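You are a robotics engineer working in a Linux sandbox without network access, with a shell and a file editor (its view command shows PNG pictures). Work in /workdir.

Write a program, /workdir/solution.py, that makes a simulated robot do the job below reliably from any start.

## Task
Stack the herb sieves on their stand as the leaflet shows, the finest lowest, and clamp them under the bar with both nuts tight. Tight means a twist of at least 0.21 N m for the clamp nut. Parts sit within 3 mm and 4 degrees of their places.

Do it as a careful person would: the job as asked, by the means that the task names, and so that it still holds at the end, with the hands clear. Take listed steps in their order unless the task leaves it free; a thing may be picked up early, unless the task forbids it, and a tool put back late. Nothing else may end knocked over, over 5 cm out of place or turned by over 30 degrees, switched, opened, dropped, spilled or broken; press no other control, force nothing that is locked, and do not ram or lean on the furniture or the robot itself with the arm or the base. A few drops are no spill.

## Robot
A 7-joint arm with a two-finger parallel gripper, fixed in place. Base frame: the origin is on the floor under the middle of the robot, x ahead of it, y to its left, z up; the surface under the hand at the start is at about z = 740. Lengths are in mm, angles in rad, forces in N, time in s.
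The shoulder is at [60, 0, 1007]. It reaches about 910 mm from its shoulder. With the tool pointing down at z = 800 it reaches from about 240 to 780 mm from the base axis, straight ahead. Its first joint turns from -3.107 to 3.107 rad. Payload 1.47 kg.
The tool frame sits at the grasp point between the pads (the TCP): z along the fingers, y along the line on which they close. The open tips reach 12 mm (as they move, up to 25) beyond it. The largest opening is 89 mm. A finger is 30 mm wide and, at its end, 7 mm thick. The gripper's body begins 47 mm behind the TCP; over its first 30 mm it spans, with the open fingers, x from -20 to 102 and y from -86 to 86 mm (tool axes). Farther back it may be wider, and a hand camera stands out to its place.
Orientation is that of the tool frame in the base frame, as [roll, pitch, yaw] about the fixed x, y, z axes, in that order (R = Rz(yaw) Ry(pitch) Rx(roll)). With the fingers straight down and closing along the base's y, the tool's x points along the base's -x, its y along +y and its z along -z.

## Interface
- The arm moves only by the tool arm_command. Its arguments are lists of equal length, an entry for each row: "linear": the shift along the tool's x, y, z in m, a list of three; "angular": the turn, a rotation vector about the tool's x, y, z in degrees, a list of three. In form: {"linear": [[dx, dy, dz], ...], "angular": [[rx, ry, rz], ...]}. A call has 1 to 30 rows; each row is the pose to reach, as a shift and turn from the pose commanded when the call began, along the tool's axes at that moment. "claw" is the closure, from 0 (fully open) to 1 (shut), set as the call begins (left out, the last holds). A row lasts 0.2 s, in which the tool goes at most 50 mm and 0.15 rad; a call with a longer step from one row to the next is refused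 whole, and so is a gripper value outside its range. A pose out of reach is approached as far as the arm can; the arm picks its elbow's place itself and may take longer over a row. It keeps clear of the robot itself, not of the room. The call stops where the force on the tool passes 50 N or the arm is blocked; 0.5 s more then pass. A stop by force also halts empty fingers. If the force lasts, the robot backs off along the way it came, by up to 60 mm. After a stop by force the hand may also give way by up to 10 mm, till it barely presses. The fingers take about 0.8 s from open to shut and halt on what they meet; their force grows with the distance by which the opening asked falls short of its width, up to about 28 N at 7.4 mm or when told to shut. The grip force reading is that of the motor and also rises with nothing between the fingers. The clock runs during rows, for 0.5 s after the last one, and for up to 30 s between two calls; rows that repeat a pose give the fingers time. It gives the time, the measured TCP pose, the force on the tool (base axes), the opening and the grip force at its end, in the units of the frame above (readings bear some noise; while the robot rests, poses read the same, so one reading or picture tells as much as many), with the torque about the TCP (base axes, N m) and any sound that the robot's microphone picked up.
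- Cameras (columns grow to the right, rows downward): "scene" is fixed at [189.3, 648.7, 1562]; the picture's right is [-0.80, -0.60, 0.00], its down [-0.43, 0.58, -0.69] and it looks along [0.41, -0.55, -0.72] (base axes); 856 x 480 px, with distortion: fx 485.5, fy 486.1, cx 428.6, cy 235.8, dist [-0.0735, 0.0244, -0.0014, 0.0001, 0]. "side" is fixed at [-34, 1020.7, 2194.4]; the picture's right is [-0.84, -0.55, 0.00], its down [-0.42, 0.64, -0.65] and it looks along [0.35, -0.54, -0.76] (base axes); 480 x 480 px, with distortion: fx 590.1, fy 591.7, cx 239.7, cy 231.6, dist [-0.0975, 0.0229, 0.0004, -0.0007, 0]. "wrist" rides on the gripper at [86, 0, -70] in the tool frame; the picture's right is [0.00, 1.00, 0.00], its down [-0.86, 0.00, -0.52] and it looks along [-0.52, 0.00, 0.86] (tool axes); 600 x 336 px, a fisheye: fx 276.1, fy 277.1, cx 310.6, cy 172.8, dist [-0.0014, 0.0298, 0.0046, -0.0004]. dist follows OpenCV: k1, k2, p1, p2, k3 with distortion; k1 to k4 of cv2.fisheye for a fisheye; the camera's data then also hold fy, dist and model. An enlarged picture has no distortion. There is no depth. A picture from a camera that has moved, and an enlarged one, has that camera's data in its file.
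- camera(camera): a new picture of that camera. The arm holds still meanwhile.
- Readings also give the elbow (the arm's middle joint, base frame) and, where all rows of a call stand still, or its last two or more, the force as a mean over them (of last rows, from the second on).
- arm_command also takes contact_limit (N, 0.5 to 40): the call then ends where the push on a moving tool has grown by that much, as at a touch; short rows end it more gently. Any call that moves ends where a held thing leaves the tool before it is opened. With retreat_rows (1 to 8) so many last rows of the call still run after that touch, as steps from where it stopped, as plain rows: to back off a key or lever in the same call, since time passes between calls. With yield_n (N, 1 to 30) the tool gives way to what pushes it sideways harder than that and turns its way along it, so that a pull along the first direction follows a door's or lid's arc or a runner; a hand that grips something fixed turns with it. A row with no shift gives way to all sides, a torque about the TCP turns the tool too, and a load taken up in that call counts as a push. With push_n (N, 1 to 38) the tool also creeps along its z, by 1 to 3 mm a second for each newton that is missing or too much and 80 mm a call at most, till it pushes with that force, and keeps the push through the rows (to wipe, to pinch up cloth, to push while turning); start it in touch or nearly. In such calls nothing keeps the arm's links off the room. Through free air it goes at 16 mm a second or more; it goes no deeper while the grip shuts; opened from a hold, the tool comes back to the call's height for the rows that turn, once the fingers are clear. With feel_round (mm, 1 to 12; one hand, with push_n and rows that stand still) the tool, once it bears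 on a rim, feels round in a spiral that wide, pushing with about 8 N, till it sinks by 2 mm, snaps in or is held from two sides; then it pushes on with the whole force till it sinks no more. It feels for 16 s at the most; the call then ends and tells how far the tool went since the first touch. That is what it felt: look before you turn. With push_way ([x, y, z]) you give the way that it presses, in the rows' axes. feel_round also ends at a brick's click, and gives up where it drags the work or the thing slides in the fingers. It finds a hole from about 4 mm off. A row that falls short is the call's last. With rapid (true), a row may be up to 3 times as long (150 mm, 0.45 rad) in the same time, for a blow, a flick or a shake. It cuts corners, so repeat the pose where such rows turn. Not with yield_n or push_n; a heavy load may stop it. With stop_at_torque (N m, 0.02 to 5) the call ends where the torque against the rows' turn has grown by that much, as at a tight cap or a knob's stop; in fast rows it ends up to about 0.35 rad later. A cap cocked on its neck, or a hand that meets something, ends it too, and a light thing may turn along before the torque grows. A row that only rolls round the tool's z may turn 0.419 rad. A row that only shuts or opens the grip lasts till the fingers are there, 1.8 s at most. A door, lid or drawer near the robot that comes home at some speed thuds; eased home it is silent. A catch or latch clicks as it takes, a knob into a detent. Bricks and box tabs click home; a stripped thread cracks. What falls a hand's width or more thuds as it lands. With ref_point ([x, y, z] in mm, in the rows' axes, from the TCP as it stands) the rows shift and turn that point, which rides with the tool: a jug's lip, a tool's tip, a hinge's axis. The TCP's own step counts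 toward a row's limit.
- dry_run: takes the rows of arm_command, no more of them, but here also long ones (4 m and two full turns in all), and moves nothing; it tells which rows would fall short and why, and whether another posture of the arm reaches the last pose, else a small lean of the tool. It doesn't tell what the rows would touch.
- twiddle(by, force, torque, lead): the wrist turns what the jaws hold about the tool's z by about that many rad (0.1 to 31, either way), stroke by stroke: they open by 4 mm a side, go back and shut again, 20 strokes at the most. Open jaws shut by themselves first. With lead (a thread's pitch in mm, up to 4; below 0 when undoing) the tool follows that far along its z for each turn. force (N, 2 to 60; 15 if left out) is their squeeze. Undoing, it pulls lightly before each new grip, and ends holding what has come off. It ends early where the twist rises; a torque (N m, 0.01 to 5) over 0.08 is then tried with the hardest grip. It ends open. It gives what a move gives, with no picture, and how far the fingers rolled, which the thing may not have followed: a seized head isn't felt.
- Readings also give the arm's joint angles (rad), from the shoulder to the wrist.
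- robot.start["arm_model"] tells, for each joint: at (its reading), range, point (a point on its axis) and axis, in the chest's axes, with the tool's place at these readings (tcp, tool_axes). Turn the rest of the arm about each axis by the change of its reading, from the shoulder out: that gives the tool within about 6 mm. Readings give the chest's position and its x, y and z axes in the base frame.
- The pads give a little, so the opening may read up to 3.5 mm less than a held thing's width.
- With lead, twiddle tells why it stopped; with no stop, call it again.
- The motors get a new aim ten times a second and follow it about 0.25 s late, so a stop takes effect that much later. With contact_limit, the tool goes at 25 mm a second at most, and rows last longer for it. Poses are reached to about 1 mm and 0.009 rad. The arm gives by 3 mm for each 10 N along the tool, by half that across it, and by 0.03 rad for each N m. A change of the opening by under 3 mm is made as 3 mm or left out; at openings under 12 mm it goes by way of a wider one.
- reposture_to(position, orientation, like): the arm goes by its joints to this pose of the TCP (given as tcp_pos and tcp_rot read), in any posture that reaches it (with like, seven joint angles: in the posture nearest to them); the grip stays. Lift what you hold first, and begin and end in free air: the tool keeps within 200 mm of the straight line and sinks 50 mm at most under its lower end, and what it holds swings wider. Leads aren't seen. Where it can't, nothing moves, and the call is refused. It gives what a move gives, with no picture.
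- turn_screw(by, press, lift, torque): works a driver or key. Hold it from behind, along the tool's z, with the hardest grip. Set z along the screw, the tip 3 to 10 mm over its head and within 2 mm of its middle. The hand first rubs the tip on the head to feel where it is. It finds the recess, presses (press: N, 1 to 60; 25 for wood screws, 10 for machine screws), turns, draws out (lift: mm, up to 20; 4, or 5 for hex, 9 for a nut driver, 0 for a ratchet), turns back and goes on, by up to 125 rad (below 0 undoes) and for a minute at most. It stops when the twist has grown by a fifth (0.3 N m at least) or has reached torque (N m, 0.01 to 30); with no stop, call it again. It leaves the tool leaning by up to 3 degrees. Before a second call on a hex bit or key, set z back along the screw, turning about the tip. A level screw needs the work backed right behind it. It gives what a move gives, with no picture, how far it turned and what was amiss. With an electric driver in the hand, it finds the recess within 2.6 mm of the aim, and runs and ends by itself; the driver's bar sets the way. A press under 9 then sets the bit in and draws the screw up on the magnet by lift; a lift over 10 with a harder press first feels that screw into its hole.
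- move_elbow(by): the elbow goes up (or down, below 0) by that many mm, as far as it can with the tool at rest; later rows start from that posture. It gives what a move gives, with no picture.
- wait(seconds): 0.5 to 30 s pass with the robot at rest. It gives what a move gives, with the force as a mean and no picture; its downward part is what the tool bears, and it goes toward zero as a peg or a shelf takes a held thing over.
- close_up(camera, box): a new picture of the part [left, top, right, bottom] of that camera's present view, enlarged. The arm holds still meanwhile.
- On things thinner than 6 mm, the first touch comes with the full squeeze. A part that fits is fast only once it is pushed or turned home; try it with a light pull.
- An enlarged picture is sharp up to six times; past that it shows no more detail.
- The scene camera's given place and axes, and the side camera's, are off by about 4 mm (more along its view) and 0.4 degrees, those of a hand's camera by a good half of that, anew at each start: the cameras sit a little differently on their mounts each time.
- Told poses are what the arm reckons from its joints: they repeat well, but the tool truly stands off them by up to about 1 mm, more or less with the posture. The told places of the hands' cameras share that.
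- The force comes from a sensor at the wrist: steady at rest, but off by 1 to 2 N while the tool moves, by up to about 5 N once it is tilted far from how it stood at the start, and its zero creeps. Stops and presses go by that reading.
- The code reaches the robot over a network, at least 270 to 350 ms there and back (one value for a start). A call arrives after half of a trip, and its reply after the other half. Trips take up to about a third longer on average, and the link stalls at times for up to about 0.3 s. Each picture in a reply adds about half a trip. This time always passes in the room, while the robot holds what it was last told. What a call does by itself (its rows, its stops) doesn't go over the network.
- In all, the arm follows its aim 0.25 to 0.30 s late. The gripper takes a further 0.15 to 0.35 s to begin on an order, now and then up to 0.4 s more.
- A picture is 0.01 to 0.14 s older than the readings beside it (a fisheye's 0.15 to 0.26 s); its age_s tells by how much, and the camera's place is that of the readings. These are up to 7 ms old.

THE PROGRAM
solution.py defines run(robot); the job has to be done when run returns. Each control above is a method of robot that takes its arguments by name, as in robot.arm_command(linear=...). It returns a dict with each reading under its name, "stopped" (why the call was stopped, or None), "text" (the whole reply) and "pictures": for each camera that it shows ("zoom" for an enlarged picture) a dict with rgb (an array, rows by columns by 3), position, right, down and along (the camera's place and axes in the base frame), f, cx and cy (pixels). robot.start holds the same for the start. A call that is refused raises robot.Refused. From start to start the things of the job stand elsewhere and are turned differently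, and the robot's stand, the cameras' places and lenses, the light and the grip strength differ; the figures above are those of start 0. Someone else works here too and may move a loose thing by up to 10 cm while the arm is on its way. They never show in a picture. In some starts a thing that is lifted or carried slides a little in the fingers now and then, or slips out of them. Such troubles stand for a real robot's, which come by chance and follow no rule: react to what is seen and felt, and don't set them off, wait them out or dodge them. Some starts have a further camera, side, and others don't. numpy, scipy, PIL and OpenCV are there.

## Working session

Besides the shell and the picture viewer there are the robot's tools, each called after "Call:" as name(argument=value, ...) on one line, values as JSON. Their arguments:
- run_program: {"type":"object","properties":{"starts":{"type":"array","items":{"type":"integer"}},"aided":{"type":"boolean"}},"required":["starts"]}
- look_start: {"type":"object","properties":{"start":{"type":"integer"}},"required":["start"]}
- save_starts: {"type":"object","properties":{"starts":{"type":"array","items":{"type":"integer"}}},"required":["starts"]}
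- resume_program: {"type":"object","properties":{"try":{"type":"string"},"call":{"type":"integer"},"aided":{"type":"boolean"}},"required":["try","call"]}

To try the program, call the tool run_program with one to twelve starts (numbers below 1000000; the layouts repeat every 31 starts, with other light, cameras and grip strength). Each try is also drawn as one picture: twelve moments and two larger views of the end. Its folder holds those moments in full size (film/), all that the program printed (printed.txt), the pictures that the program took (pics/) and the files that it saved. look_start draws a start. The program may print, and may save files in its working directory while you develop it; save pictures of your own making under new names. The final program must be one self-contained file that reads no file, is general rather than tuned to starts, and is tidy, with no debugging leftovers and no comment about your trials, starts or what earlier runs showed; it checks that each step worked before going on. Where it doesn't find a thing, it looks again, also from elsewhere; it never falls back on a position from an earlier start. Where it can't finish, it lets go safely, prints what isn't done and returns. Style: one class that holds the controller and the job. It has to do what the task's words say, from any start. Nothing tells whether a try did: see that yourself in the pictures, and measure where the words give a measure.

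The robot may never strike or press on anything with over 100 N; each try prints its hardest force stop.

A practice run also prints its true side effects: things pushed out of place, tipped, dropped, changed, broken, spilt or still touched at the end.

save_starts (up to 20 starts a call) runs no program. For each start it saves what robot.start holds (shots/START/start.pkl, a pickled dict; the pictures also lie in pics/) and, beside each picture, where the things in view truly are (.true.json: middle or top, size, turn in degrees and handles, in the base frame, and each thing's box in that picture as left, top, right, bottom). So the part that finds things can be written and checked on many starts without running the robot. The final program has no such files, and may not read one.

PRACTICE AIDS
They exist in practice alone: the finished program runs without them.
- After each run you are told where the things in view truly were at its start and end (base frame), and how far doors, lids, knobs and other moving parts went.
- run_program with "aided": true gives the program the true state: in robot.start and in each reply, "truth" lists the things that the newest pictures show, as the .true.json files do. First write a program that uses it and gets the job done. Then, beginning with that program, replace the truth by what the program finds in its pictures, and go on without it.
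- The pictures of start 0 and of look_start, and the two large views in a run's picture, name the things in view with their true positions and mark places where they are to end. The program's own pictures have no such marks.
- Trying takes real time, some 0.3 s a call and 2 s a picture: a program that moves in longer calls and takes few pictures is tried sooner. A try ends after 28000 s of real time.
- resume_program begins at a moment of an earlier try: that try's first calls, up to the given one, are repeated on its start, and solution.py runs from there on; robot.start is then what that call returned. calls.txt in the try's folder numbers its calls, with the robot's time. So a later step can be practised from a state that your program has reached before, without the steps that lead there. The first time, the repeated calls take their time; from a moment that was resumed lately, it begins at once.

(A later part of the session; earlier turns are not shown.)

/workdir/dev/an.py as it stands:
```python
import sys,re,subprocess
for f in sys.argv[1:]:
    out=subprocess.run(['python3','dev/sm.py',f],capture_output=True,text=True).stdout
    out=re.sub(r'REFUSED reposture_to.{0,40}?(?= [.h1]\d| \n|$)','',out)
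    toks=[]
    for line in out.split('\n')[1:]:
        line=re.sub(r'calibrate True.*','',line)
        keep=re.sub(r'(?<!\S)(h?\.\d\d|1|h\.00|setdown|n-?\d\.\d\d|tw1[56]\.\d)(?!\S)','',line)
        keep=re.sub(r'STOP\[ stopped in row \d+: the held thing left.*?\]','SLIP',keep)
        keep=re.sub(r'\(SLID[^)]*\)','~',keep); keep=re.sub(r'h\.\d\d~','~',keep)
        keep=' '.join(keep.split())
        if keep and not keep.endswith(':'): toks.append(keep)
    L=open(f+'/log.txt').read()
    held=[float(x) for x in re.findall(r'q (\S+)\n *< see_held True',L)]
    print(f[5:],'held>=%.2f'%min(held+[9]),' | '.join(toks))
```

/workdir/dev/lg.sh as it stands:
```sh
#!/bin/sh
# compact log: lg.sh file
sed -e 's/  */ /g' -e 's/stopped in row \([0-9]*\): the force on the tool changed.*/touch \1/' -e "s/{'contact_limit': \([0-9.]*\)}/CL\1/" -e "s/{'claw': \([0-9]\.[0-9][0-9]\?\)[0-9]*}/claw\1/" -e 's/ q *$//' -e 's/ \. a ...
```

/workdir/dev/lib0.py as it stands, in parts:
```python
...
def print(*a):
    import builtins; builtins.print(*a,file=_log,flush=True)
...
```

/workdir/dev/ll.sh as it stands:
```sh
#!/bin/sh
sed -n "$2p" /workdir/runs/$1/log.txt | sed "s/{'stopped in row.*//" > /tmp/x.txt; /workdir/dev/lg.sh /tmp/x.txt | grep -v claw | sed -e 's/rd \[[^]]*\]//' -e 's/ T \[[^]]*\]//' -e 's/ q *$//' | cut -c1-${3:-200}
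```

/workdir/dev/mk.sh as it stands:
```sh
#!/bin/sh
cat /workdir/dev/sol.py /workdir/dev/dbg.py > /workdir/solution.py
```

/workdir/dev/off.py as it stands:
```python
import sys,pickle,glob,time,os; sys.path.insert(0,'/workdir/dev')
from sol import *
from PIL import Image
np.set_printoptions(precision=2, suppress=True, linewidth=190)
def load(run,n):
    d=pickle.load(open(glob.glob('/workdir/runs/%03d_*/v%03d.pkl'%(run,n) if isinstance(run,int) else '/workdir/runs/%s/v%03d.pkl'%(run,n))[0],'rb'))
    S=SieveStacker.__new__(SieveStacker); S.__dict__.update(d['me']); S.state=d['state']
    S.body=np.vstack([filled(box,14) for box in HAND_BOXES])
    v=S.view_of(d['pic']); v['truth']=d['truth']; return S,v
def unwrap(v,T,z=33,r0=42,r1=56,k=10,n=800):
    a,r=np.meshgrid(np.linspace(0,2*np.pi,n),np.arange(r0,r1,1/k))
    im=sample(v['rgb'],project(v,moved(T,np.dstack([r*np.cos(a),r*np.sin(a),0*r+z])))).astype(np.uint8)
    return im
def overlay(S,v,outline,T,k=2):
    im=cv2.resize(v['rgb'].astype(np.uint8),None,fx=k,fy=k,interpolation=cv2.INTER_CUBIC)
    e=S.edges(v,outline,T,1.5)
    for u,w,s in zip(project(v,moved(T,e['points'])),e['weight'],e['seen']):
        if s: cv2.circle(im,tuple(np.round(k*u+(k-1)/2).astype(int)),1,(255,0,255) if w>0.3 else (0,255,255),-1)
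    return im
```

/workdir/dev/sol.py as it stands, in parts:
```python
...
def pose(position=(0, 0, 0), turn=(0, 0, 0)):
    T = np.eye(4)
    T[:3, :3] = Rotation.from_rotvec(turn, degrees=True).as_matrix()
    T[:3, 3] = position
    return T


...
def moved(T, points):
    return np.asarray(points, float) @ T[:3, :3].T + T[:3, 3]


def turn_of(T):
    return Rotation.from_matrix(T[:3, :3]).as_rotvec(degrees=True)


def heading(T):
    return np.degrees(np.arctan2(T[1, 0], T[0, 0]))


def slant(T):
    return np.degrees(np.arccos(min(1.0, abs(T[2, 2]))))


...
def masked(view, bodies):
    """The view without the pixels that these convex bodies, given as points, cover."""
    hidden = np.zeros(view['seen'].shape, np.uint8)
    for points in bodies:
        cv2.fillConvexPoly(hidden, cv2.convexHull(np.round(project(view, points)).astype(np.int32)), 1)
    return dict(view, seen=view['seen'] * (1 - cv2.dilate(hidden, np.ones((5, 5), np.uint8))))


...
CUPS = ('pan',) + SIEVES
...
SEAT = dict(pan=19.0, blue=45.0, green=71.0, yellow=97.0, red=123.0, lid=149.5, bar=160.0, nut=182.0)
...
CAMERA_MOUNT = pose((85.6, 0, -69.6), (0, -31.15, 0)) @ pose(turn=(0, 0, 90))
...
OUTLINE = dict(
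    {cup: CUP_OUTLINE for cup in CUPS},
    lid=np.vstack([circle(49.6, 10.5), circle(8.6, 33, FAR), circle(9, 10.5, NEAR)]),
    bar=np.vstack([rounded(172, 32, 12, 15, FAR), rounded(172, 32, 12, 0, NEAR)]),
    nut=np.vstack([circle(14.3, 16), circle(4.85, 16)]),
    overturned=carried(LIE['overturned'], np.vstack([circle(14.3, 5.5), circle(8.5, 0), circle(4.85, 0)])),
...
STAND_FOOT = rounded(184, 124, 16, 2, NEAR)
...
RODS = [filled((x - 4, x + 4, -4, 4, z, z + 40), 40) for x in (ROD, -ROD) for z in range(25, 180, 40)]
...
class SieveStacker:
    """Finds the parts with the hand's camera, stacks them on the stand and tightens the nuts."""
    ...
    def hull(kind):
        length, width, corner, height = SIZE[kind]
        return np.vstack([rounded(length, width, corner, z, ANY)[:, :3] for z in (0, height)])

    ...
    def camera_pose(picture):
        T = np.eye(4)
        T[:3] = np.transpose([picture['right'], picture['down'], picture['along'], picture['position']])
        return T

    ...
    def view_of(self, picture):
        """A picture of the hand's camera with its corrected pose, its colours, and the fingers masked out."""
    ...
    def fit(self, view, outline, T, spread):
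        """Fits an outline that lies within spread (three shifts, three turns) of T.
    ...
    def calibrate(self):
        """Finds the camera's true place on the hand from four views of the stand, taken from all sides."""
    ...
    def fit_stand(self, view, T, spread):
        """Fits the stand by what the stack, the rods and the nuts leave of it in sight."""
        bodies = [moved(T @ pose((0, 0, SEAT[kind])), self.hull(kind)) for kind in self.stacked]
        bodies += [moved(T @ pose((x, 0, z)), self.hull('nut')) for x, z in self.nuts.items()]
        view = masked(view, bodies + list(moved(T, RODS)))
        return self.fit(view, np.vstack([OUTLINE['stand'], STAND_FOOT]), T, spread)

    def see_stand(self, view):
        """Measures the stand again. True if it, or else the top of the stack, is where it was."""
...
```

View /workdir/runs/026_start23/film.png

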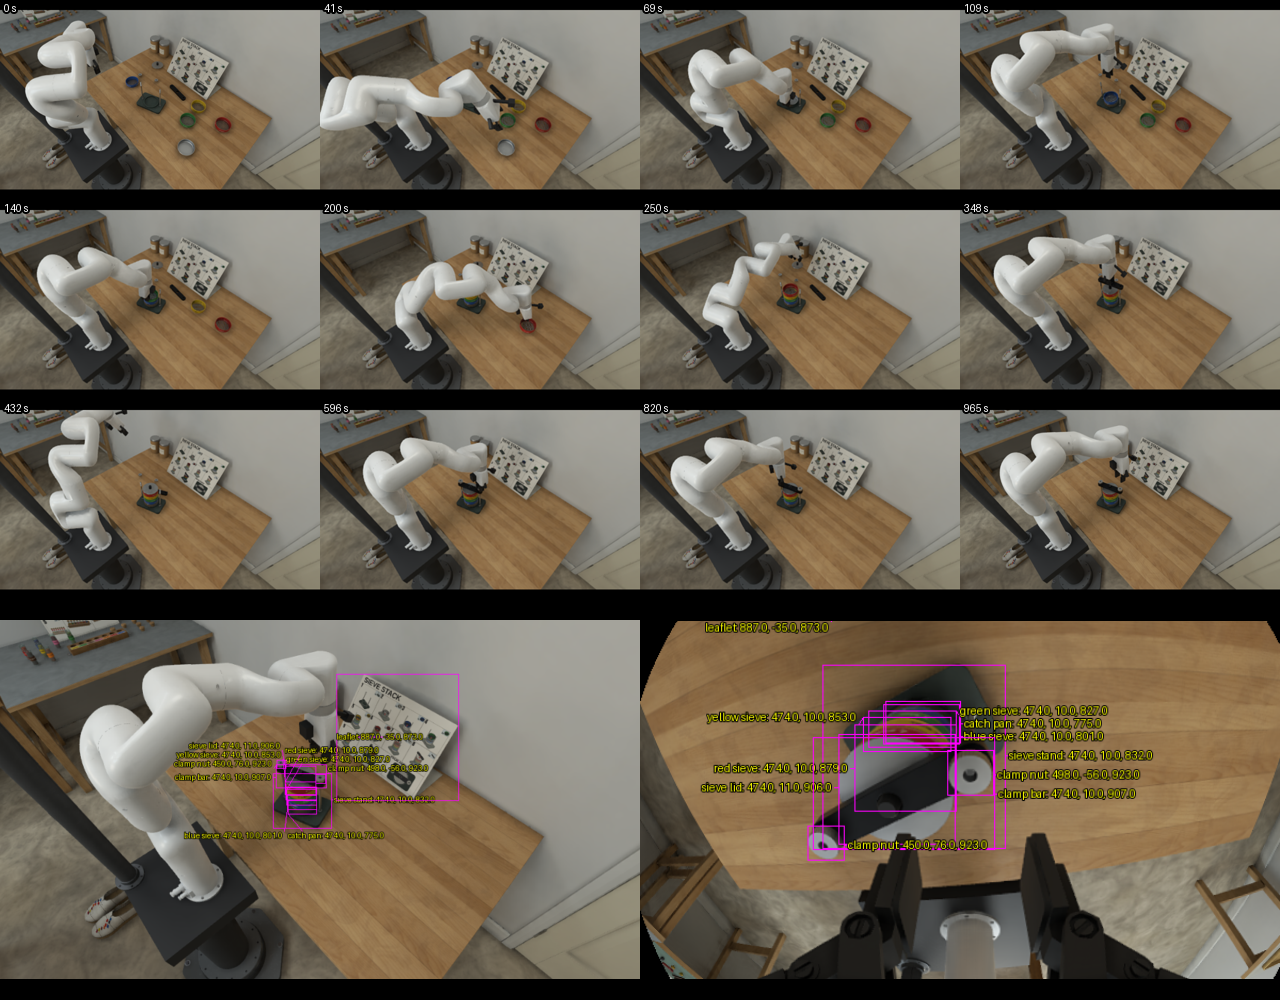

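```bash
cd /workdir && head -c 600 runs/026_start23/pics/002_wrist.json; echo; cat > dev/trace.py <<'E'
import sys,glob,json,os
sys.path.insert(0,'/workdir/dev')
from sol import *
for r in sys.argv[1:]:
    out=[]
    for f in sorted(glob.glob(r+'/pics/*_wrist.json'))[1:]:
        d=json.load(open(f)); T=SieveStacker.camera_pose(d)@inv(CAMERA_MOUNT)
        n=int(os.path.basename(f)[:3]); z=T[2,3]
        if abs(z-1115)<4 and slant(T)>20: c='S'
        elif abs(z-1060)<4 and abs(slant(T)-31)<2: c='|%d L'%n
        elif z<800: c='g' + ('~' if slant(T)>5 else '')
        elif z<850 : c='a'
        else: c='.'
        out.append(c)
    print(os.path.basename(r),''.join(out))
E
python3 dev/trace.py runs/026_*
```

```text
026_start20 SSS....|25 Laga.|51 Lag..|79 La|87 Lag..|112 Lag..|137 Lag~|157 Lag..|180 Lag..|204 Lag..|230 Laag.|258 Laag...........
026_start21 SSS....|25 Laga.|50 Lag..|77 Lag..|103 Lag..|128 Lag~|147 Lag..|171 Lag~|190 Lag..|215 Lag..|239 Laag.|265 Laag~|287 Laag...........
026_start22 SSS....|23 Laga.|49 Lag..|75 Lag..|101 Lag..|125 Lag~|145 Lag..|169 Lag..|192 Lag..|216 Laag.|245 Laag...........
026_start23 SSS....|25 Laga.|52 Lag..|78 Lag..|106 Lag..|130 Lag~|150 Lag..|173 Lag~|192 Lag..|216 Lag...........|286 Lag.SSS|312 Lag~|331 Lag..|355 Laag.|382 Laag..........
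026_start24 SSS....|23 Laga.|48 Lag..|76 Lag..|101 La|109 Lag..|135 Lag..|160 Lag..|183 Lag..|209 Laag.|237 Laag..........
026_start25 SSS....|24 Lagaa.|56 Lag..|82 Lag..|108 Lag..|132 Lag..|157 La|165 Lag~|184 Lag..|208 Lag|227 Lag..|252 Laag~|277 Laag.|313 Laag.|341 Laag...........
026_start26 SSS....|24 Laga.|50 Lag..|77 Lag..|104 Lag..|128 Lag..|153 Lag..|178 Lag..|202 Laag.|229 Laag..............
026_start27 SSS....|23 Laga.|51 Lag..|76 Lag...|107 Lag..|131 Lag..|156 Lag~|175 Lag..|199 Lag..|224 Laag.|250 Laag...........
026_start28 SSS....|24 Laga.|50 Lag~|72 Lag..|101 Lag..|126 Lag..|151 Lag~|170 Lag..|195 Lag..|219 La|227 Lag~|245 Lag..|269 Laag.|297 Laag..........
026_start29 SSS....|25 Laga.|50 Lag..|76 Lag..|102 Lag..|127 Lag~|147 Lag..|172 Lag..|195 Lag..|219 Laag.|248 Laag..........
026_start30 SSS....|23 Laga.|49 Lag..|77 Lag..|101 Lag..|127 Lag~|147 Lag..|170 Lag~|189 Lag..|213 Lag..|237 Laag.|264 Laag..........head: cannot open 'runs/026_start23/pics/002_wrist.json' for reading: No such file or directory
```

```bash
cd /workdir && ls runs/026_start23/pics | grep png | awk -F_ '$1>=214 && $1<=356' | tr '\n' ' '; cat > dev/mont.py <<'E'
import sys
from PIL import Image, ImageDraw
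r=sys.argv[1]; ns=[int(x) for x in sys.argv[2].split(',')]; cols=int(sys.argv[3]) if len(sys.argv)>3 else 3
ims=[]
for n in ns:
    im=Image.open('/workdir/runs/%s/pics/%03d_wrist.png'%(r,n)).convert('RGB').crop((90,0,530,336)); ImageDraw.Draw(im).text((4,4),str(n),fill=(255,255,0)); ims.append(im)
rows=(len(ims)+cols-1)//cols; out=Image.new('RGB',(440*cols,336*rows))
for i,im in enumerate(ims): out.paste(im,(440*(i%cols),336*(i//cols)))
out.save('/tmp/m.png')
E
sed -n 214,300p runs/026_start23/calls.txt | awk '{printf "%s:%s%s ",$1,$2,substr($4,1,1)}'
```

```text
216_wrist.png 220_wrist.png 223_wrist.png 231_wrist.png 235_wrist.png 239_wrist.png 244_wrist.png 248_wrist.png 252_wrist.png 256_wrist.png 261_wrist.png 265_wrist.png 269_wrist.png 283_wrist.png 286_wrist.png 291_wrist.png 294_wrist.png 302_wrist.png 306_wrist.png 308_wrist.png 310_wrist.png 312_wrist.png 316_wrist.png 320_wrist.png 331_wrist.png 335_wrist.png 338_wrist.png 345_wrist.png 351_wrist.png 355_wrist.png 214:356.6a 215:357.9a 216:358.2c 217:359.6a 218:361.6a 219:362.6a 220:363.0c 221:364.4a 222:366.4a 223:367.5a 224:367.8c 225:369.2a 226:371.1a 227:372.3a 228:372.7c 229:374.0a 230:376.0a 231:377.1a 232:377.4c 233:378.9a 234:380.9a 235:382.1a 236:384.2a 237:386.3a 238:387.6a 239:390.6a 240:392.6a 241:393.6a 242:395.5a 243:397.2a 244:398.3a 245:398.6c 246:400.1a 247:402.7r 248:403.1c 249:405.3a 250:408.9a 251:411.0a 252:411.3c 253:412.6a 254:415.5a 255:415.8c 256:417.1a 257:419.0a 258:420.3a 259:421.8a 260:423.6a 261:424.9a 262:426.6a 263:427.0c 264:428.4a 265:431.6r 266:431.9c 267:434.2r 268:434.6c 269:436.9r 270:437.3c 271:441.6r 272:441.9c 273:444.2a 274:448.3a 275:450.4a 276:450.8c 277:452.1a 278:455.0a 279:455.3c 280:456.7a 281:458.6a 282:459.8a 283:461.3a 284:462.6a 285:465.5a 286:467.1a 287:469.0a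 288:471.5a 289:474.7r 290:475.1c 291:478.1a 292:481.7a 293:482.1c 294:483.4a 295:486.3a 296:486.6c 297:487.9a 298:490.2a 299:491.4a 300:493.6a 
```

```bash
cd /workdir && python3 dev/mont.py 026_start23 223,231,235,269,283,286,294,302,312
```

```text
(no output)
```

View /tmp/m.png

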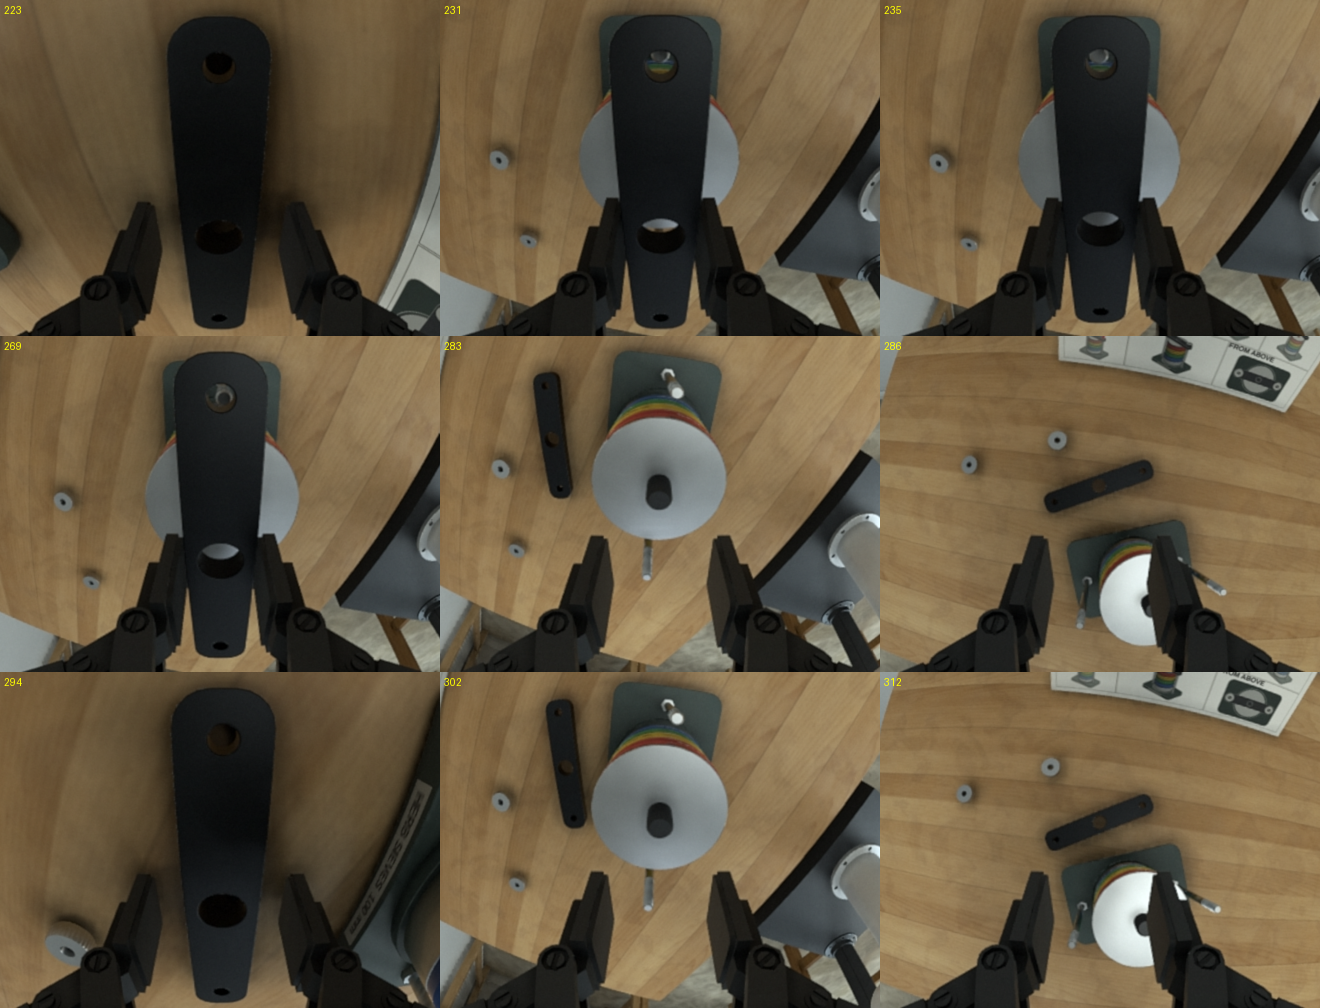

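```bash
cd /workdir && cp dev/sol.py dev/sol_v5.py && sh dev/mk.sh && tail -3 solution.py
```

```text
    try: _run(robot)
    except Exception: _say(_tb.format_exc()); print('EXC', _tb.format_exc()[-300:])
    _say('cpu', _time.process_time() - t)
```

Call:
run_program(starts=[23,25], aided=true)

```text
start 23: the program ran to its end; ended at 804 s after 321 calls; force stops 0; side effects: none; picture: runs/027_start23/film.png
truly, at the start (base frame, mm): sieve stand middle [474.0, 10.0, 832.0], turned 110.0 degrees; catch pan middle [396.0, -383.0, 756.0], turned -21.0 degrees; blue sieve middle [497.0, 263.0, 756.0], turned -162.0 degrees; green sieve middle [546.0, -267.0, 756.0], turned -66.0 degrees; yellow sieve middle [686.0, -244.0, 756.0], turned -80.0 degrees; red sieve middle [686.0, -445.0, 756.0], turned 116.0 degrees; sieve lid middle [792.0, 290.0, 756.0], turned 56.0 degrees; clamp bar middle [684.0, -49.0, 747.0], turned -99.0 degrees; clamp nut middle [598.0, 291.0, 748.0], turned -172.0 degrees; clamp nut middle [652.0, 152.0, 748.0], turned 120.0 degrees
truly, at the end (base frame, mm): sieve stand middle [474.0, 10.0, 832.0], turned 110.0 degrees; catch pan middle [474.0, 9.0, 775.0], turned -43.0 degrees; blue sieve middle [475.0, 10.0, 801.0], turned 97.0 degrees; green sieve middle [474.0, 10.0, 827.0], turned 72.0 degrees; yellow sieve middle [474.0, 10.0, 853.0], turned -128.0 degrees; red sieve middle [473.0, 9.0, 879.0], turned 103.0 degrees; sieve lid middle [473.0, 10.0, 906.0], turned -36.0 degrees; clamp bar middle [473.0, 9.0, 907.0], turned 110.0 degrees; clamp nut middle [450.0, 76.0, 923.0], turned -88.0 degrees; clamp nut middle [498.0, -56.0, 923.0], turned -145.0 degrees; leaflet middle [887.0, -35.0,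 873.0], turned -91.0 degrees

start 25: the program ran to its end; ended at 936 s after 394 calls; force stops 0; side effects: none; picture: runs/027_start25/film.png
truly, at the start (base frame, mm): sieve stand middle [495.0, -122.0, 832.0], turned -4.0 degrees; catch pan middle [403.0, -422.0, 756.0], turned -162.0 degrees; blue sieve middle [615.0, 67.0, 756.0], turned -102.0 degrees; green sieve middle [509.0, -273.0, 756.0], turned -13.0 degrees; yellow sieve middle [658.0, -320.0, 756.0], turned -84.0 degrees; red sieve middle [602.0, -477.0, 756.0], turned 23.0 degrees; sieve lid middle [758.0, 242.0, 756.0], turned -28.0 degrees; clamp bar middle [725.0, 10.0, 747.0], turned 83.0 degrees; clamp nut middle [486.0, -14.0, 748.0], turned -11.0 degrees; clamp nut middle [630.0, 251.0, 748.0], turned -166.0 degrees
truly, at the end (base frame, mm): sieve stand middle [495.0, -121.0, 832.0], turned -3.0 degrees; catch pan middle [495.0, -121.0, 775.0], turned -115.0 degrees; blue sieve middle [494.0, -120.0, 801.0], turned -113.0 degrees; green sieve middle [493.0, -120.0, 827.0], turned 18.0 degrees; yellow sieve middle [493.0, -120.0, 853.0], turned -57.0 degrees; red sieve middle [493.0, -121.0, 879.0], turned 33.0 degrees; sieve lid middle [494.0, -121.0, 906.0], turned -48.0 degrees; clamp bar middle [495.0, -121.0, 907.0], turned -3.0 degrees; clamp nut middle [425.0, -117.0, 923.0], turned 162.0 degrees; clamp nut middle [565.0, -125.0, 923.0], turned 38.0 degrees; leaflet middle [879.0, -212.0, 873.0], turned -87.0 degrees
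```

```bash
cd /workdir && cat runs/026_start23/pics/231_wrist.json | tr -d ' \n' | head -c 700; echo; ls runs/026_start23/pics | grep png | head -14 | tr '\n' ' '; python3 dev/an.py runs/027_*; cat dev/exp.py | head -60
```

```text
{"position":[503.8,-71.4,1045.1],"right":[-0.9383,-0.3458,-0.0045],"down":[-0.2984,0.8028,0.5162],"along":[-0.1748,0.4858,-0.8565],"f":276.1,"cx":310.6,"cy":172.8,"fy":277.1,"dist":[-0.0014,0.0298,0.0046,-0.0004],"model":"fisheye","age_s":0.183}
000_scene.png 000_side.png 000_wrist.png 004_wrist.png 006_wrist.png 009_wrist.png 013_wrist.png 016_wrist.png 018_wrist.png 021_wrist.png 025_wrist.png 029_wrist.png 032_wrist.png 041_wrist.png 027_start23 held>=0.75 red@175: SLIPL297 TRAVEL-FAIL(L298) PICK-FAIL(L320) | 70.00@346: ~ | clamp@444: tw15.9T tw0.36T TIGHT0.31 TIGHT0.34 cpu 22.0
027_start25 held>=0.69 pan@35: PICK-FAIL(L52) | clamp@537: tw1.46T tw3.07T TIGHT0.33 TIGHT0.33 cpu 27.6

def _restore(robot, path):
    d = _pickle.load(open(path, 'rb'))
    S = SieveStacker.__new__(SieveStacker); S.__dict__.update(d['me']); S.robot = robot; S.state = robot.start if 'tcp_pos' in robot.start else d['state']
    S.body = np.vstack([filled(box, 14) for box in HAND_BOXES]); S.tool = S.reading()
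    return S
def spin(S, angle, step=22, **k):
    n = int(abs(angle) / step - 1e-6) + 1
    T = S.tool
    return S.follow([T @ pose(turn=(0, 0, angle * i / n)) for i in range(1, n + 1)], rows=min(30, int(170 / step)), **k)
def yaws(S):
    r = S.robot.camera(camera='wrist')
    _say('YAW', [(t['name'][6:9], t['yaw'], t['tilt']) for t in r['truth'] if 'nut' in t['name'] or 'stand' in t['name'] or 'bar' in t['name']], 'hand %.1f' % heading(S.reading()))
```

```bash
cd /workdir && cat > dev/replay.py <<'E'
from off import *
import json
def pic(run,n):
    d=json.load(open('/workdir/runs/%s/pics/%03d_wrist.json'%(run,n))); d['rgb']=np.array(Image.open('/workdir/runs/%s/pics/%03d_wrist.png'%(run,n)).convert('RGB')); return d
def fresh(run,stand,cal):
    S=SieveStacker.__new__(SieveStacker)
    S.__dict__.update(fix=np.eye(4),stand=stand,leaflet=None,held=None,in_hand=None,stand_lost=False,loose=[],stacked=[],nuts={},shoulder=np.array([60,0,1007.]),state={'opening':88.8,'joint angles':[0]*7})
    it=iter(cal); S.swing_to=S.move=lambda *a,**k:True; S.look=lambda:S.view_of(pic(run,next(it)))
    assert S.calibrate(); return S
def f(T): return '<%.1f %.1f %.1f y%.1f s%.1f>'%(*T[:3,3],heading(T),slant(T))
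if __name__=='__main__':
    run='026_start23'
    S=fresh(run,pose((474,10,740),(0,0,110)),(13,16,18,21)); print(f(S.stand),S.fix[:3,3],turn_of(S.fix))
    S.stacked=list(CUPS)+['lid']; S.state['opening']=56
    v=S.view_of(pic(run,223)); T,q=S.fit(v,OUTLINE['bar'],pose((684,-49,740),(0,0,-99)),(8,8,0,0,0,3)); print(f(T),q)
    S.held='bar'; S.in_hand=inv(v['tool'])@T; print(S.in_hand[:3,3],turn_of(pose(turn=(180,0,0))@S.in_hand)); S.state['opening']=30
    for n in (231,235,239,244,248,252,256,261,265,269):
        v=S.view_of(pic(run,n)); 
        T,q=S.fit(v,OUTLINE['bar'],v['tool']@S.in_hand,(8,.5,8,1,8,1)); S.in_hand=inv(v['tool'])@T
        ok=S.see_stand(v)
        print(n,'tool',f(v['tool']),'bar',f(T),'%.2f'%q,S.in_hand[:3,3],turn_of(pose(turn=(180,0,0))@S.in_hand),ok,f(S.stand))
        if n==231: Image.fromarray(overlay(S,v,OUTLINE['bar'],T)[:,400:850]).save('/tmp/m.png')
E
cd dev && python3 replay.py
```

```text
<475.5 9.3 740.0 y109.7 s0.1> [-0.72  2.18 -0.37] [-0.05  0.42  0.06]
<685.4 -49.7 740.0 y-99.3 s0.0> 0.809045016055477
[-0.44 -0.72 29.24] [  -0.08   -0.4  -179.95]
231 tool <474.5 9.0 975.4 y-69.8 s0.0> bar <474.8 8.9 945.2 y110.2 s0.0> 0.96 [ 0.06 -0.1  30.24] [  0.71   0.16 179.99] True <475.6 9.4 740.0 y109.8 s0.1>
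235 tool <474.5 9.1 973.2 y-70.3 s0.0> bar <474.8 8.9 938.3 y109.7 s0.0> 0.97 [-0.02 -0.12 34.83] [  0.79   0.14 179.95] True <477.4 4.3 740.0 y109.8 s0.1>
239 tool <475.9 4.6 977.6 y-70.3 s0.0> bar <476.2 4.5 942.8 y109.7 s0.0> 0.97 [-0.08 -0.13 34.81] [  1.02   0.16 179.96] True <477.4 4.3 740.0 y109.8 s0.1>
244 tool <476.7 5.2 977.6 y-70.3 s0.7> bar <477.0 4.9 940.0 y109.6 s0.0> 0.97 [-0.13 -0.13 37.61] [  1.33   0.14 179.94] True <477.4 4.3 740.0 y109.8 s0.1>
248 tool <477.6 3.6 980.1 y-70.3 s0.6> bar <477.9 3.3 942.4 y109.6 s0.0> 0.96 [-0.17 -0.14 37.64] [  1.63   0.1  179.94] True <477.4 4.3 740.0 y109.8 s0.1>
252 tool <475.6 4.4 980.2 y-70.0 s0.7> bar <476.0 4.1 942.6 y109.9 s0.0> 0.96 [-0.2  -0.15 37.63] [  1.83   0.07 179.95] True <477.4 4.3 740.0 y109.8 s0.1>
256 tool <477.1 5.2 980.1 y-70.0 s1.4> bar <477.4 4.7 942.4 y109.9 s0.2> 0.97 [-0.23 -0.14 37.68] [  2.04   0.02 179.95] True <477.4 4.3 740.0 y109.8 s0.1>
261 tool <474.8 5.5 980.4 y-70.0 s1.0> bar <475.1 5.2 942.8 y110.0 s0.0> 0.96 [-0.26 -0.16 37.61] [  2.36  -0.02 179.95] True <477.4 4.3 740.0 y109.8 s0.1>
265 tool <478.4 4.2 979.9 y-70.5 s1.8> bar <478.8 3.5 942.2 y109.5 s0.0> 0.96 [-0.33 -0.16 37.66] [  2.65  -0.02 179.94] True <477.4 4.3 740.0 y109.8 s0.1>
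269 tool <477.3 6.8 980.6 y-70.0 s1.7> bar <477.9 6.1 943.0 y110.0 s0.0> 0.97 [-0.37 -0.15 37.62] [  2.9    0.03 179.92] True <477.4 4.3 740.0 y109.8 s0.1>
```

```bash
cd /workdir/dev && cat > r2.py <<'E'
from replay import *
run='026_start23'
S=fresh(run,pose((474,10,740),(0,0,110)),(13,16,18,21))
S.stacked=list(CUPS)+['lid']; S.state['opening']=30; S.held='bar'
S.in_hand=pose((0,-.1,34.8))@pose(turn=(180,0,0))@pose(turn=(0,0,180))
v=S.view_of(pic(run,235))
v=masked(v,[moved(v['tool']@S.in_hand,S.hull('bar'))])
T0=S.stand
bodies=[moved(T0@pose((0,0,SEAT[k])),S.hull(k)) for k in S.stacked]
vm=masked(v,bodies+list(moved(T0,RODS)))
O=np.vstack([OUTLINE['stand'],STAND_FOOT]); ims=[]
for sp in ((4,4,0,0,0,1.5),(1,1,0,0,0,.5)):
    T,q=S.fit_stand(v,T0,sp); print(f(T),q)
    ims.append(overlay(S,vm,O,T,4)[:500,950:1550])
Image.fromarray(np.hstack(ims)).save('/tmp/m.png')
E
python3 r2.py
```

```text
<477.4 4.3 740.0 y109.8 s0.1> 0.6703787375078575
<475.5 9.4 740.0 y109.8 s0.1> 0.6665417146108639
```

View /tmp/m.png

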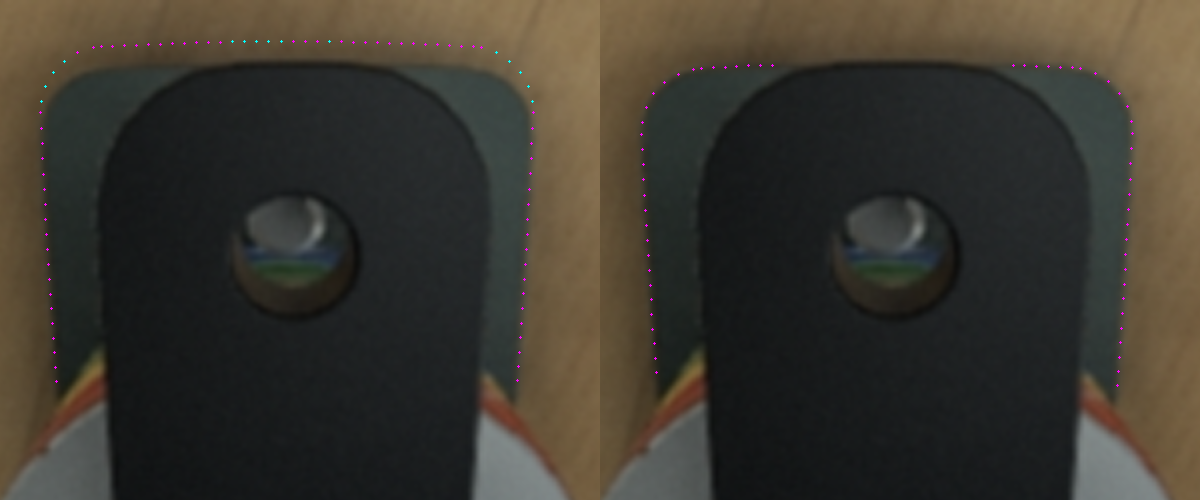

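```bash
cd /workdir && grep -n "start_nut\|> fetch\|< lower\|> set_down" runs/027_start25/log.txt | tail -22 | cut -c1-100; python3 dev/trace.py runs/027_start25;  ls runs/026_start25/pics | grep png | awk -F_ '$1>=275 && $1<=372' | tr '\n' ' '
```

```text
241:  > fetch (yellow) t=146
281:  < lower True 
299:  > fetch (red) t=177
339:  < lower True 
357:  > fetch (lid) t=208
382:    > set_down () t=227
433:  < lower True 
451:  > fetch (bar) t=268
476:    > set_down () t=288
527:  < lower True 
544:> start_nut (70.00) t=337
545:  > fetch (nut) t=337
585:    > set_down () t=362
653:  < lower True 
661:< start_nut None 
662:> start_nut (-70.00) t=424
663:  > fetch (nut) t=424
715:  < lower True 
719:  > set_down () t=469
733:  > fetch (nut) t=486
789:  < lower True 
797:< start_nut None 
027_start25 SSS....|24 La|33 Lagaa.|63 Lag..|91 Lag..|117 Lag..|141 Lag..|165 Lag~|184 Lag..|209 Lag|228 Lag..|253 Laag~|278 Laag.|306 Laag.|340 Laag...........
277_wrist.png 280_wrist.png 284_wrist.png 287_wrist.png 294_wrist.png 313_wrist.png 316_wrist.png 319_wrist.png 323_wrist.png 330_wrist.png 341_wrist.png 344_wrist.png 347_wrist.png 350_wrist.png 356_wrist.png 366_wrist.png 
```

```bash
cd /workdir && sh dev/ll.sh 027_start25 700,724 190; echo; sh dev/ll.sh 027_start25 776,797 190; echo; sh dev/ll.sh 027_start25 78,102 190
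```

```text
 < pick True [-0. -0. 28.7] [ 0. -0. 0.]
 > lower (-70.00) t=449
 > travel (<563.7 -125.3 975.9 y134.0 s0.2>) t=449
 . 16 <563.7 -125.3 975.9 y134.0 s0.2>  F [0.0, 0.3, -0.8] op 29.7
 * look 65 e [ 1.4 -0.1 0.1] 0.19 stand(495, -122, 740) t0 catch pan(495, -123, 759) t0 blue(495, -123, 785) t0 green(495, -123, 811) t0 yellow(495, -122, 837) t0 red(494, -122, 863) t0 lid(
 ~ fit 38 <566.2 -126.5 946.0 y133.9 s0.9> d [-1.5 -0. -1.3] [0.4 0.7 0. ] q 0.90
 < see_held True [-1.5 0. 30. ] [0.4 0.7 0. ]
 ~ fit 494 <495.3 -123.0 740.0 y176.3 s0.2> d [-0.9 2.3 0. ] [-0. -0. -0.4] q 0.53
 < see_stand True 
 . 1 <562.8 -124.6 959.2 y134.1 s0.9>  F [0.1, 0.1, -0.4] op 29.7
 . 6 CL5 <562.8 -124.6 952.8 y134.1 s0.9>  F [-0.4, 0.1, 0.1] op 29.2 q STOP touch 6
 < lower True 
 . 19 <564.9 -125.3 952.3 y-16.0 s0.9>  F [-0.4, -0.6, 0.2] op 29.2
 . 19 <562.7 -125.8 951.8 y-166.0 s0.7>  F [0.2, 0.1, 3.0] op 29.2
 . 6 CL4 <562.7 -125.8 956.8 y-166.0 s0.7>  F [0.0, 0.3, -0.4] op 29.2
 > set_down () t=469
 > travel (<533.8 84.2 818.0 y10.0 s0.8>) t=469
 . 1 <562.7 -125.8 976.8 y-166.0 s0.7>  F [0.0, 0.3, -0.5] op 29.2
 . 22 <538.3 51.9 976.8 y-17.0 s0.8>  F [0.0, 0.1, -0.2] op 29.2
 . 4 <533.8 84.2 976.8 y10.0 s0.8>  F [0.3, -0.1, -0.1] op 29.2
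 . 6 <533.8 84.2 818.0 y10.0 s0.8>  F [0.1, 0.2, -0.3] op 29.2

 . 6 <534.3 83.9 975.9 y10.1 s0.0>  F [0.0, 0.0, -0.2] op 29.2
 . 18 <563.7 -125.3 975.9 y134.0 s0.2>  F [0.2, 0.0, 0.0] op 29.2
 . 1 <563.7 -125.3 975.9 y134.0 s0.2>  F [0.1, 0.0, -0.3] op 29.2
 * look 70 e [-0.2 0.7 0.4] 0.19 stand(495, -122, 740) t0 catch pan(494, -122, 759) t0 blue(494, -122, 785) t0 green(493, -122, 811) t0 yellow(493, -122, 837) t0 red(493, -122, 863) t0 lid(4
 ~ fit 38 <564.4 -125.2 946.4 y133.9 s0.8> d [-1.1 -0.1 -1.2] [ 0.6 0.8 -0. ] q 0.91
 < see_held True [-1.1 0.1 29.8] [0.6 0.8 0. ]
 ~ fit 494 <495.4 -123.1 740.0 y176.5 s0.2> d [-1. 2.3 0. ] [-0. -0. -0.2] q 0.53
 < see_stand True 
 . 1 <563.0 -125.0 959.1 y134.1 s1.1>  F [0.2, 0.0, -0.3] op 29.2
 . 6 CL5 <563.0 -125.0 953.4 y134.1 s1.1>  F [-0.2, 0.3, 1.0] op 29.2 q STOP touch 6
 < lower True 
 . 19 <564.5 -125.1 952.9 y-16.0 s1.0>  F [-0.2, -0.5, 0.4] op 29.2
 . 19 <563.2 -125.8 952.4 y-165.9 s0.9>  F [11.5, -3.7, -3.2] op 28.8
 . 6 CL4 <563.2 -125.8 952.0 y-165.9 s0.9>  F [9.2, -3.2, -4.3] op 28.8 q STOP touch 6
 . 1 <563.2 -125.8 992.0 y-165.9 s0.9>  F [0.2, 0.3, 0.2] op 42.3
< start_nut None 

 . 2 <416.7 -508.3 829.1 y-50.4 s0.0>  F [-0.1, 0.1, -1.4] op 5.3
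 < pick True [ -0. -47.6 41.1] [ 0. 0. -0.]
 > lower () t=65
 > travel (<498.3 -75.7 829.2 y176.4 s0.2> <492.2 -170.7 829.0 y-3.6 s0.2>) t=65
 . 12 <492.2 -170.7 829.0 y-3.6 s0.2>  F [0.1, 0.2, -1.5] op 5.3
 * look 13 e [ 1.3 0.2 -0.2] 0.12 stand(495, -122, 740) t0 catch pan(497, -122, 787) t0
 ~ fit 236 <496.2 -123.1 787.4 y-3.6 s0.4> d [-0.4 -0.2 -0.3] [0. 0.5 0. ] q 0.78
 < see_held True [ -0.4 -47.4 41.5] [ 0. 0.5 -0. ]
 ~ fit 494 <494.9 -124.0 740.0 y176.2 s0.2> d [0.5 1. 0. ] [ 0. 0. -0.1] q 0.82
 < see_stand True 
 . 1 <491.5 -171.5 811.3 y-3.8 s0.7>  F [-0.1, 0.1, -1.5] op 5.3
 . 8 CL5 <491.6 -171.4 804.5 y-3.8 s0.7>  F [-0.1, 0.1, -1.3] op 5.3 q STOP touch 6
 . 1 <491.5 -171.5 825.3 y-3.8 s0.7>  F [0.0, 0.2, -1.1] op 5.3
 * look 14 e [-0.4 -0.7 0.1] 0.43 stand(495, -122, 740) t0 catch pan(495, -123, 784) t1
 ~ fit 236 <494.3 -124.5 784.6 y-3.9 s0.2> d [-0. -0. 0.2] [ 0. -0. -0.] q 0.78
 < see_held True [ -0.4 -47.4 41.2] [ 0. 0.5 -0. ]
 ~ fit 494 <494.3 -123.8 740.0 y176.2 s0.2> d [ 0.6 -0.2 0. ] [0. 0. 0.] q 0.82
 < see_stand True 
 . 1 <491.0 -171.2 811.1 y-3.8 s0.7>  F [-0.5, 0.2, -1.2] op 5.3
```

```bash
cd /workdir && cat > dev/st.py <<'E'
import sys,re,glob,pickle,os
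sys.path.insert(0,'/workdir/dev')
from sol import *
for r in sys.argv[1:]:
    L=open(r+'/log.txt').read().split('\n'); out=[]; ctx=''
    truth=None
    for i,l in enumerate(L):
        m=re.match(r'\s*> (stack|start_nut|inspect|clamp|lower) \((.*?)\)',l)
        if m: ctx=m.group(1); out.append({'stack':'\n  '+m.group(2)[:4],'start_nut':'\n  nut','inspect':'I','clamp':'\n  C','lower':'L'}[ctx]) if ctx!='clamp' or 1 else 0
        m=re.match(r'\s*\* look (\d+)',l)
        if m: n=int(m.group(1))
        m=re.match(r'\s*~ fit 494 <(\S+) (\S+) .* q (\S+)',l)
        if m:
            d=pickle.load(open(r+'/v%03d.pkl'%n,'rb')); t=[t for t in d['truth'] if 'stand' in t['name']]
            if t: truth=t[0]['centre']
            out.append('%+.1f,%+.1f/%s'%(float(m.group(1))-truth[0],float(m.group(2))-truth[1],m.group(3)[1:]))
    print(os.path.basename(r),' '.join(out).replace('\n ',' |'))
E
python3 dev/st.py runs/027_start25 runs/027_start23 runs/025_start3[16]
```

```text
027_start25  | pan L -0.1,-2.0/.82 -0.7,-1.8/.82 I -0.4,-1.5/.96  | blue L -0.2,-1.7/.84 I -0.5,-1.5/.98  | gree L -0.2,-1.7/.94 I -0.1,-1.7/.90  | yell L +0.2,-1.4/.93 I +0.4,-1.3/.92  | red L +0.6,-1.5/.95 I +0.3,-1.3/.89  | lid L +0.5,-1.3/.88 I +0.2,-1.2/.88  | bar L +0.6,-1.3/.90 I -0.3,-1.4/.90  | nut L -0.5,+1.3/.93  | nut L +0.3,-1.0/.53 L +0.4,-1.1/.53  | C +1.0,-0.5/.10 +0.4,-1.5/.98 +1.3,-0.5/.05 +1.2,-1.9/.98 +1.5,-1.0/.08 +0.5,-1.5/.98 +1.3,-0.6/.05 +1.3,-1.5/.98 +1.4,-0.9/.05 +0.6,-1.5/.98
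027_start23  | pan L +1.3,-0.8/.93 I +1.1,-0.6/.98  | blue L +1.5,-0.6/.86 I +1.1,-0.6/.96  | gree L +1.3,-0.5/.95 I +1.5,-0.6/.92  | yell L +1.6,-0.6/.97 I +1.5,-0.6/.90  | red L +1.2,-0.4/.94 I +1.6,-1.0/.91  | lid L +1.4,-1.0/.89 I +1.3,-0.7/.89  | bar L +1.3,-1.0/.67 I +1.3,-0.7/.75  | nut L +1.8,-0.6/.99  | nut L +1.6,-0.5/.47  | C +1.1,-0.6/.94 +1.2,-0.8/.95 +0.8,-0.7/.95 +0.8,-0.3/.95 +0.8,-0.7/.94 +1.1,-0.9/.94 +0.7,-0.7/.97 +1.1,-0.8/.94 +1.0,-0.7/.95
025_start31  | pan L -2.1,+0.6/.92 I -1.6,+0.3/.96  | blue L -1.3,+0.2/.86 I -1.6,+0.4/.95  | gree L -1.3,+0.6/.91 I -1.3,+0.5/.90  | yell L -1.1,+0.0/.94 I -1.5,+0.1/.92  | red L -1.5,+0.5/.95 I -1.0,+0.5/.89  | lid L -1.3,+0.9/.88 I -1.5,+0.4/.89  | bar L -1.6,+0.5/.90 I -1.2,+0.5/.90  | nut L -1.5,+0.7/.48 L -1.5,+0.7/.49  | nut L -1.3,+0.9/.99 -1.1,+0.8/.99  | C -1.4,+0.4/.98 -1.4,+0.4/.00 -1.4,+0.5/.97 -1.4,+0.5/.00 -1.1,+0.1/.96 -1.1,+0.1/.00 -1.4,+0.3/.98 -1.4,+0.3/.00 -1.5,+0.2/.97 -1.5,+0.2/.00
025_start36  | pan L -1.8,-0.3/.84 I -1.9,+0.3/.98  | blue L -1.8,+0.2/.89 I -1.4,-0.1/.96  | gree L -1.7,+0.0/.94 I -1.8,+0.2/.91  | yell L -0.9,+0.1/.95 I -1.8,-0.2/.88  | red L -1.4,+0.1/.97 I -1.7,+0.2/.90  | lid L -1.7,+0.1/.90 I -2.0,+0.4/.90  | bar L -1.5,+0.1/.48 I -2.1,-0.3/.75  | nut L -1.6,+0.8/.55  | nut L -1.1,+0.5/.98  | C -1.8,+0.3/.97 -1.4,+0.3/.06 -2.2,+0.3/.96 -2.2,+0.3/.01 -2.2,+0.3/.97 -1.8,+0.7/.01 -1.7,+0.3/.96 -1.6,+0.1/.05 -1.7,+0.4/.97 -1.6,+0.5/.02
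```

```bash
cd /workdir && sh dev/ll.sh 027_start25 640,661 230; cd dev; cat > r3.py <<'E'
from off import *
from replay import f
run='027_start25'
O=np.vstack([OUTLINE['stand'],STAND_FOOT]); ims=[]
for n in (int(sys.argv[1]),65):
    S,v=load(run,n); T0=S.stand; print(f(T0),[ (t['name'],t['centre'],t['yaw']) for t in v['truth'] if 'stand' in t['name']])
    v=masked(v,[moved(v['tool']@S.in_hand,S.hull('nut'))])
    bodies=[moved(T0@pose((0,0,SEAT[k])),S.hull(k)) for k in S.stacked]
    vm=masked(v,bodies+list(moved(T0,RODS)))
    for sp in ((1,1,0,0,0,.5),(4,4,0,0,0,1.5)):
        T,q=S.fit_stand(v,T0,sp); print(f(T),q)
    ims.append(overlay(S,vm,O,T,2)[:500,280:960])
Image.fromarray(np.hstack(ims)).save('/tmp/m.png')
E
python3 r3.py 60
```

```text
 . 6 <533.8 84.8 975.5 y10.3 s0.0>  F [0.2, 0.2, -0.6] op 29.7
 . 18 <424.1 -119.6 975.5 y129.8 s0.2>  F [0.1, 0.3, -0.6] op 29.7
 . 1 <424.1 -119.6 975.5 y129.8 s0.2>  F [0.1, 0.1, -0.5] op 29.7
 * look 60 e [ 0.3 -0.4 -0.4] 0.16 stand(495, -122, 740) t0 catch pan(495, -123, 759) t0 blue(495, -123, 785) t0 green(495, -123, 811) t0 yellow(495, -122, 837) t0 red(494, -122, 863) t0 lid(495, -122, 890) t0 bar(496, -122, 900) 
 ~ fit 38 <425.4 -121.0 945.0 y129.9 s0.9> d [-1.5 -0.1 -1.3] [0.2 0.6 0. ] q 0.90
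 < see_held True [-1.5 0.1 30. ] [0.2 0.6 0. ]
 ~ fit 494 <494.5 -120.7 740.0 y176.7 s0.2> d [ 0.4 -2.7 0. ] [-0. -0. 0.3] q 0.93
 < see_stand True 
 . 1 <423.1 -116.4 958.8 y130.2 s0.8>  F [0.6, 0.6, -0.6] op 29.7
 . 6 CL5 <423.1 -116.4 951.3 y130.2 s0.8>  F [0.5, 0.1, 0.2] op 29.2 q STOP touch 6
 < lower True 
 . 19 <425.1 -117.4 950.8 y-19.8 s0.8>  F [0.5, -0.6, 0.0] op 29.2
 . 19 <422.9 -117.6 950.3 y-169.8 s0.5>  F [1.9, -3.4, -0.5] op 29.2
 . 6 CL4 <422.9 -117.6 950.6 y-169.8 s0.5>  F [0.7, -0.5, -0.2] op 29.2 q STOP touch 3
 . 1 <422.9 -117.6 990.6 y-169.8 s0.5>  F [0.0, 0.2, 0.5] op 42.3
< start_nut None 
<494.7 -123.4 740.0 y176.4 s0.2> [('sieve stand', [495.0, -122.0, 832.0], -4.0)]
<494.5 -120.7 740.0 y176.7 s0.2> 0.9302212931242904
<494.5 -120.7 740.0 y176.7 s0.2> 0.9303873904858799
<494.5 -120.7 740.0 y176.7 s0.2> [('sieve stand', [495.0, -122.0, 832.0], -4.0)]
<495.8 -118.5 740.0 y176.8 s0.2> 0.3898021042267002
<495.3 -123.0 740.0 y176.3 s0.2> 0.5309026462998667
```

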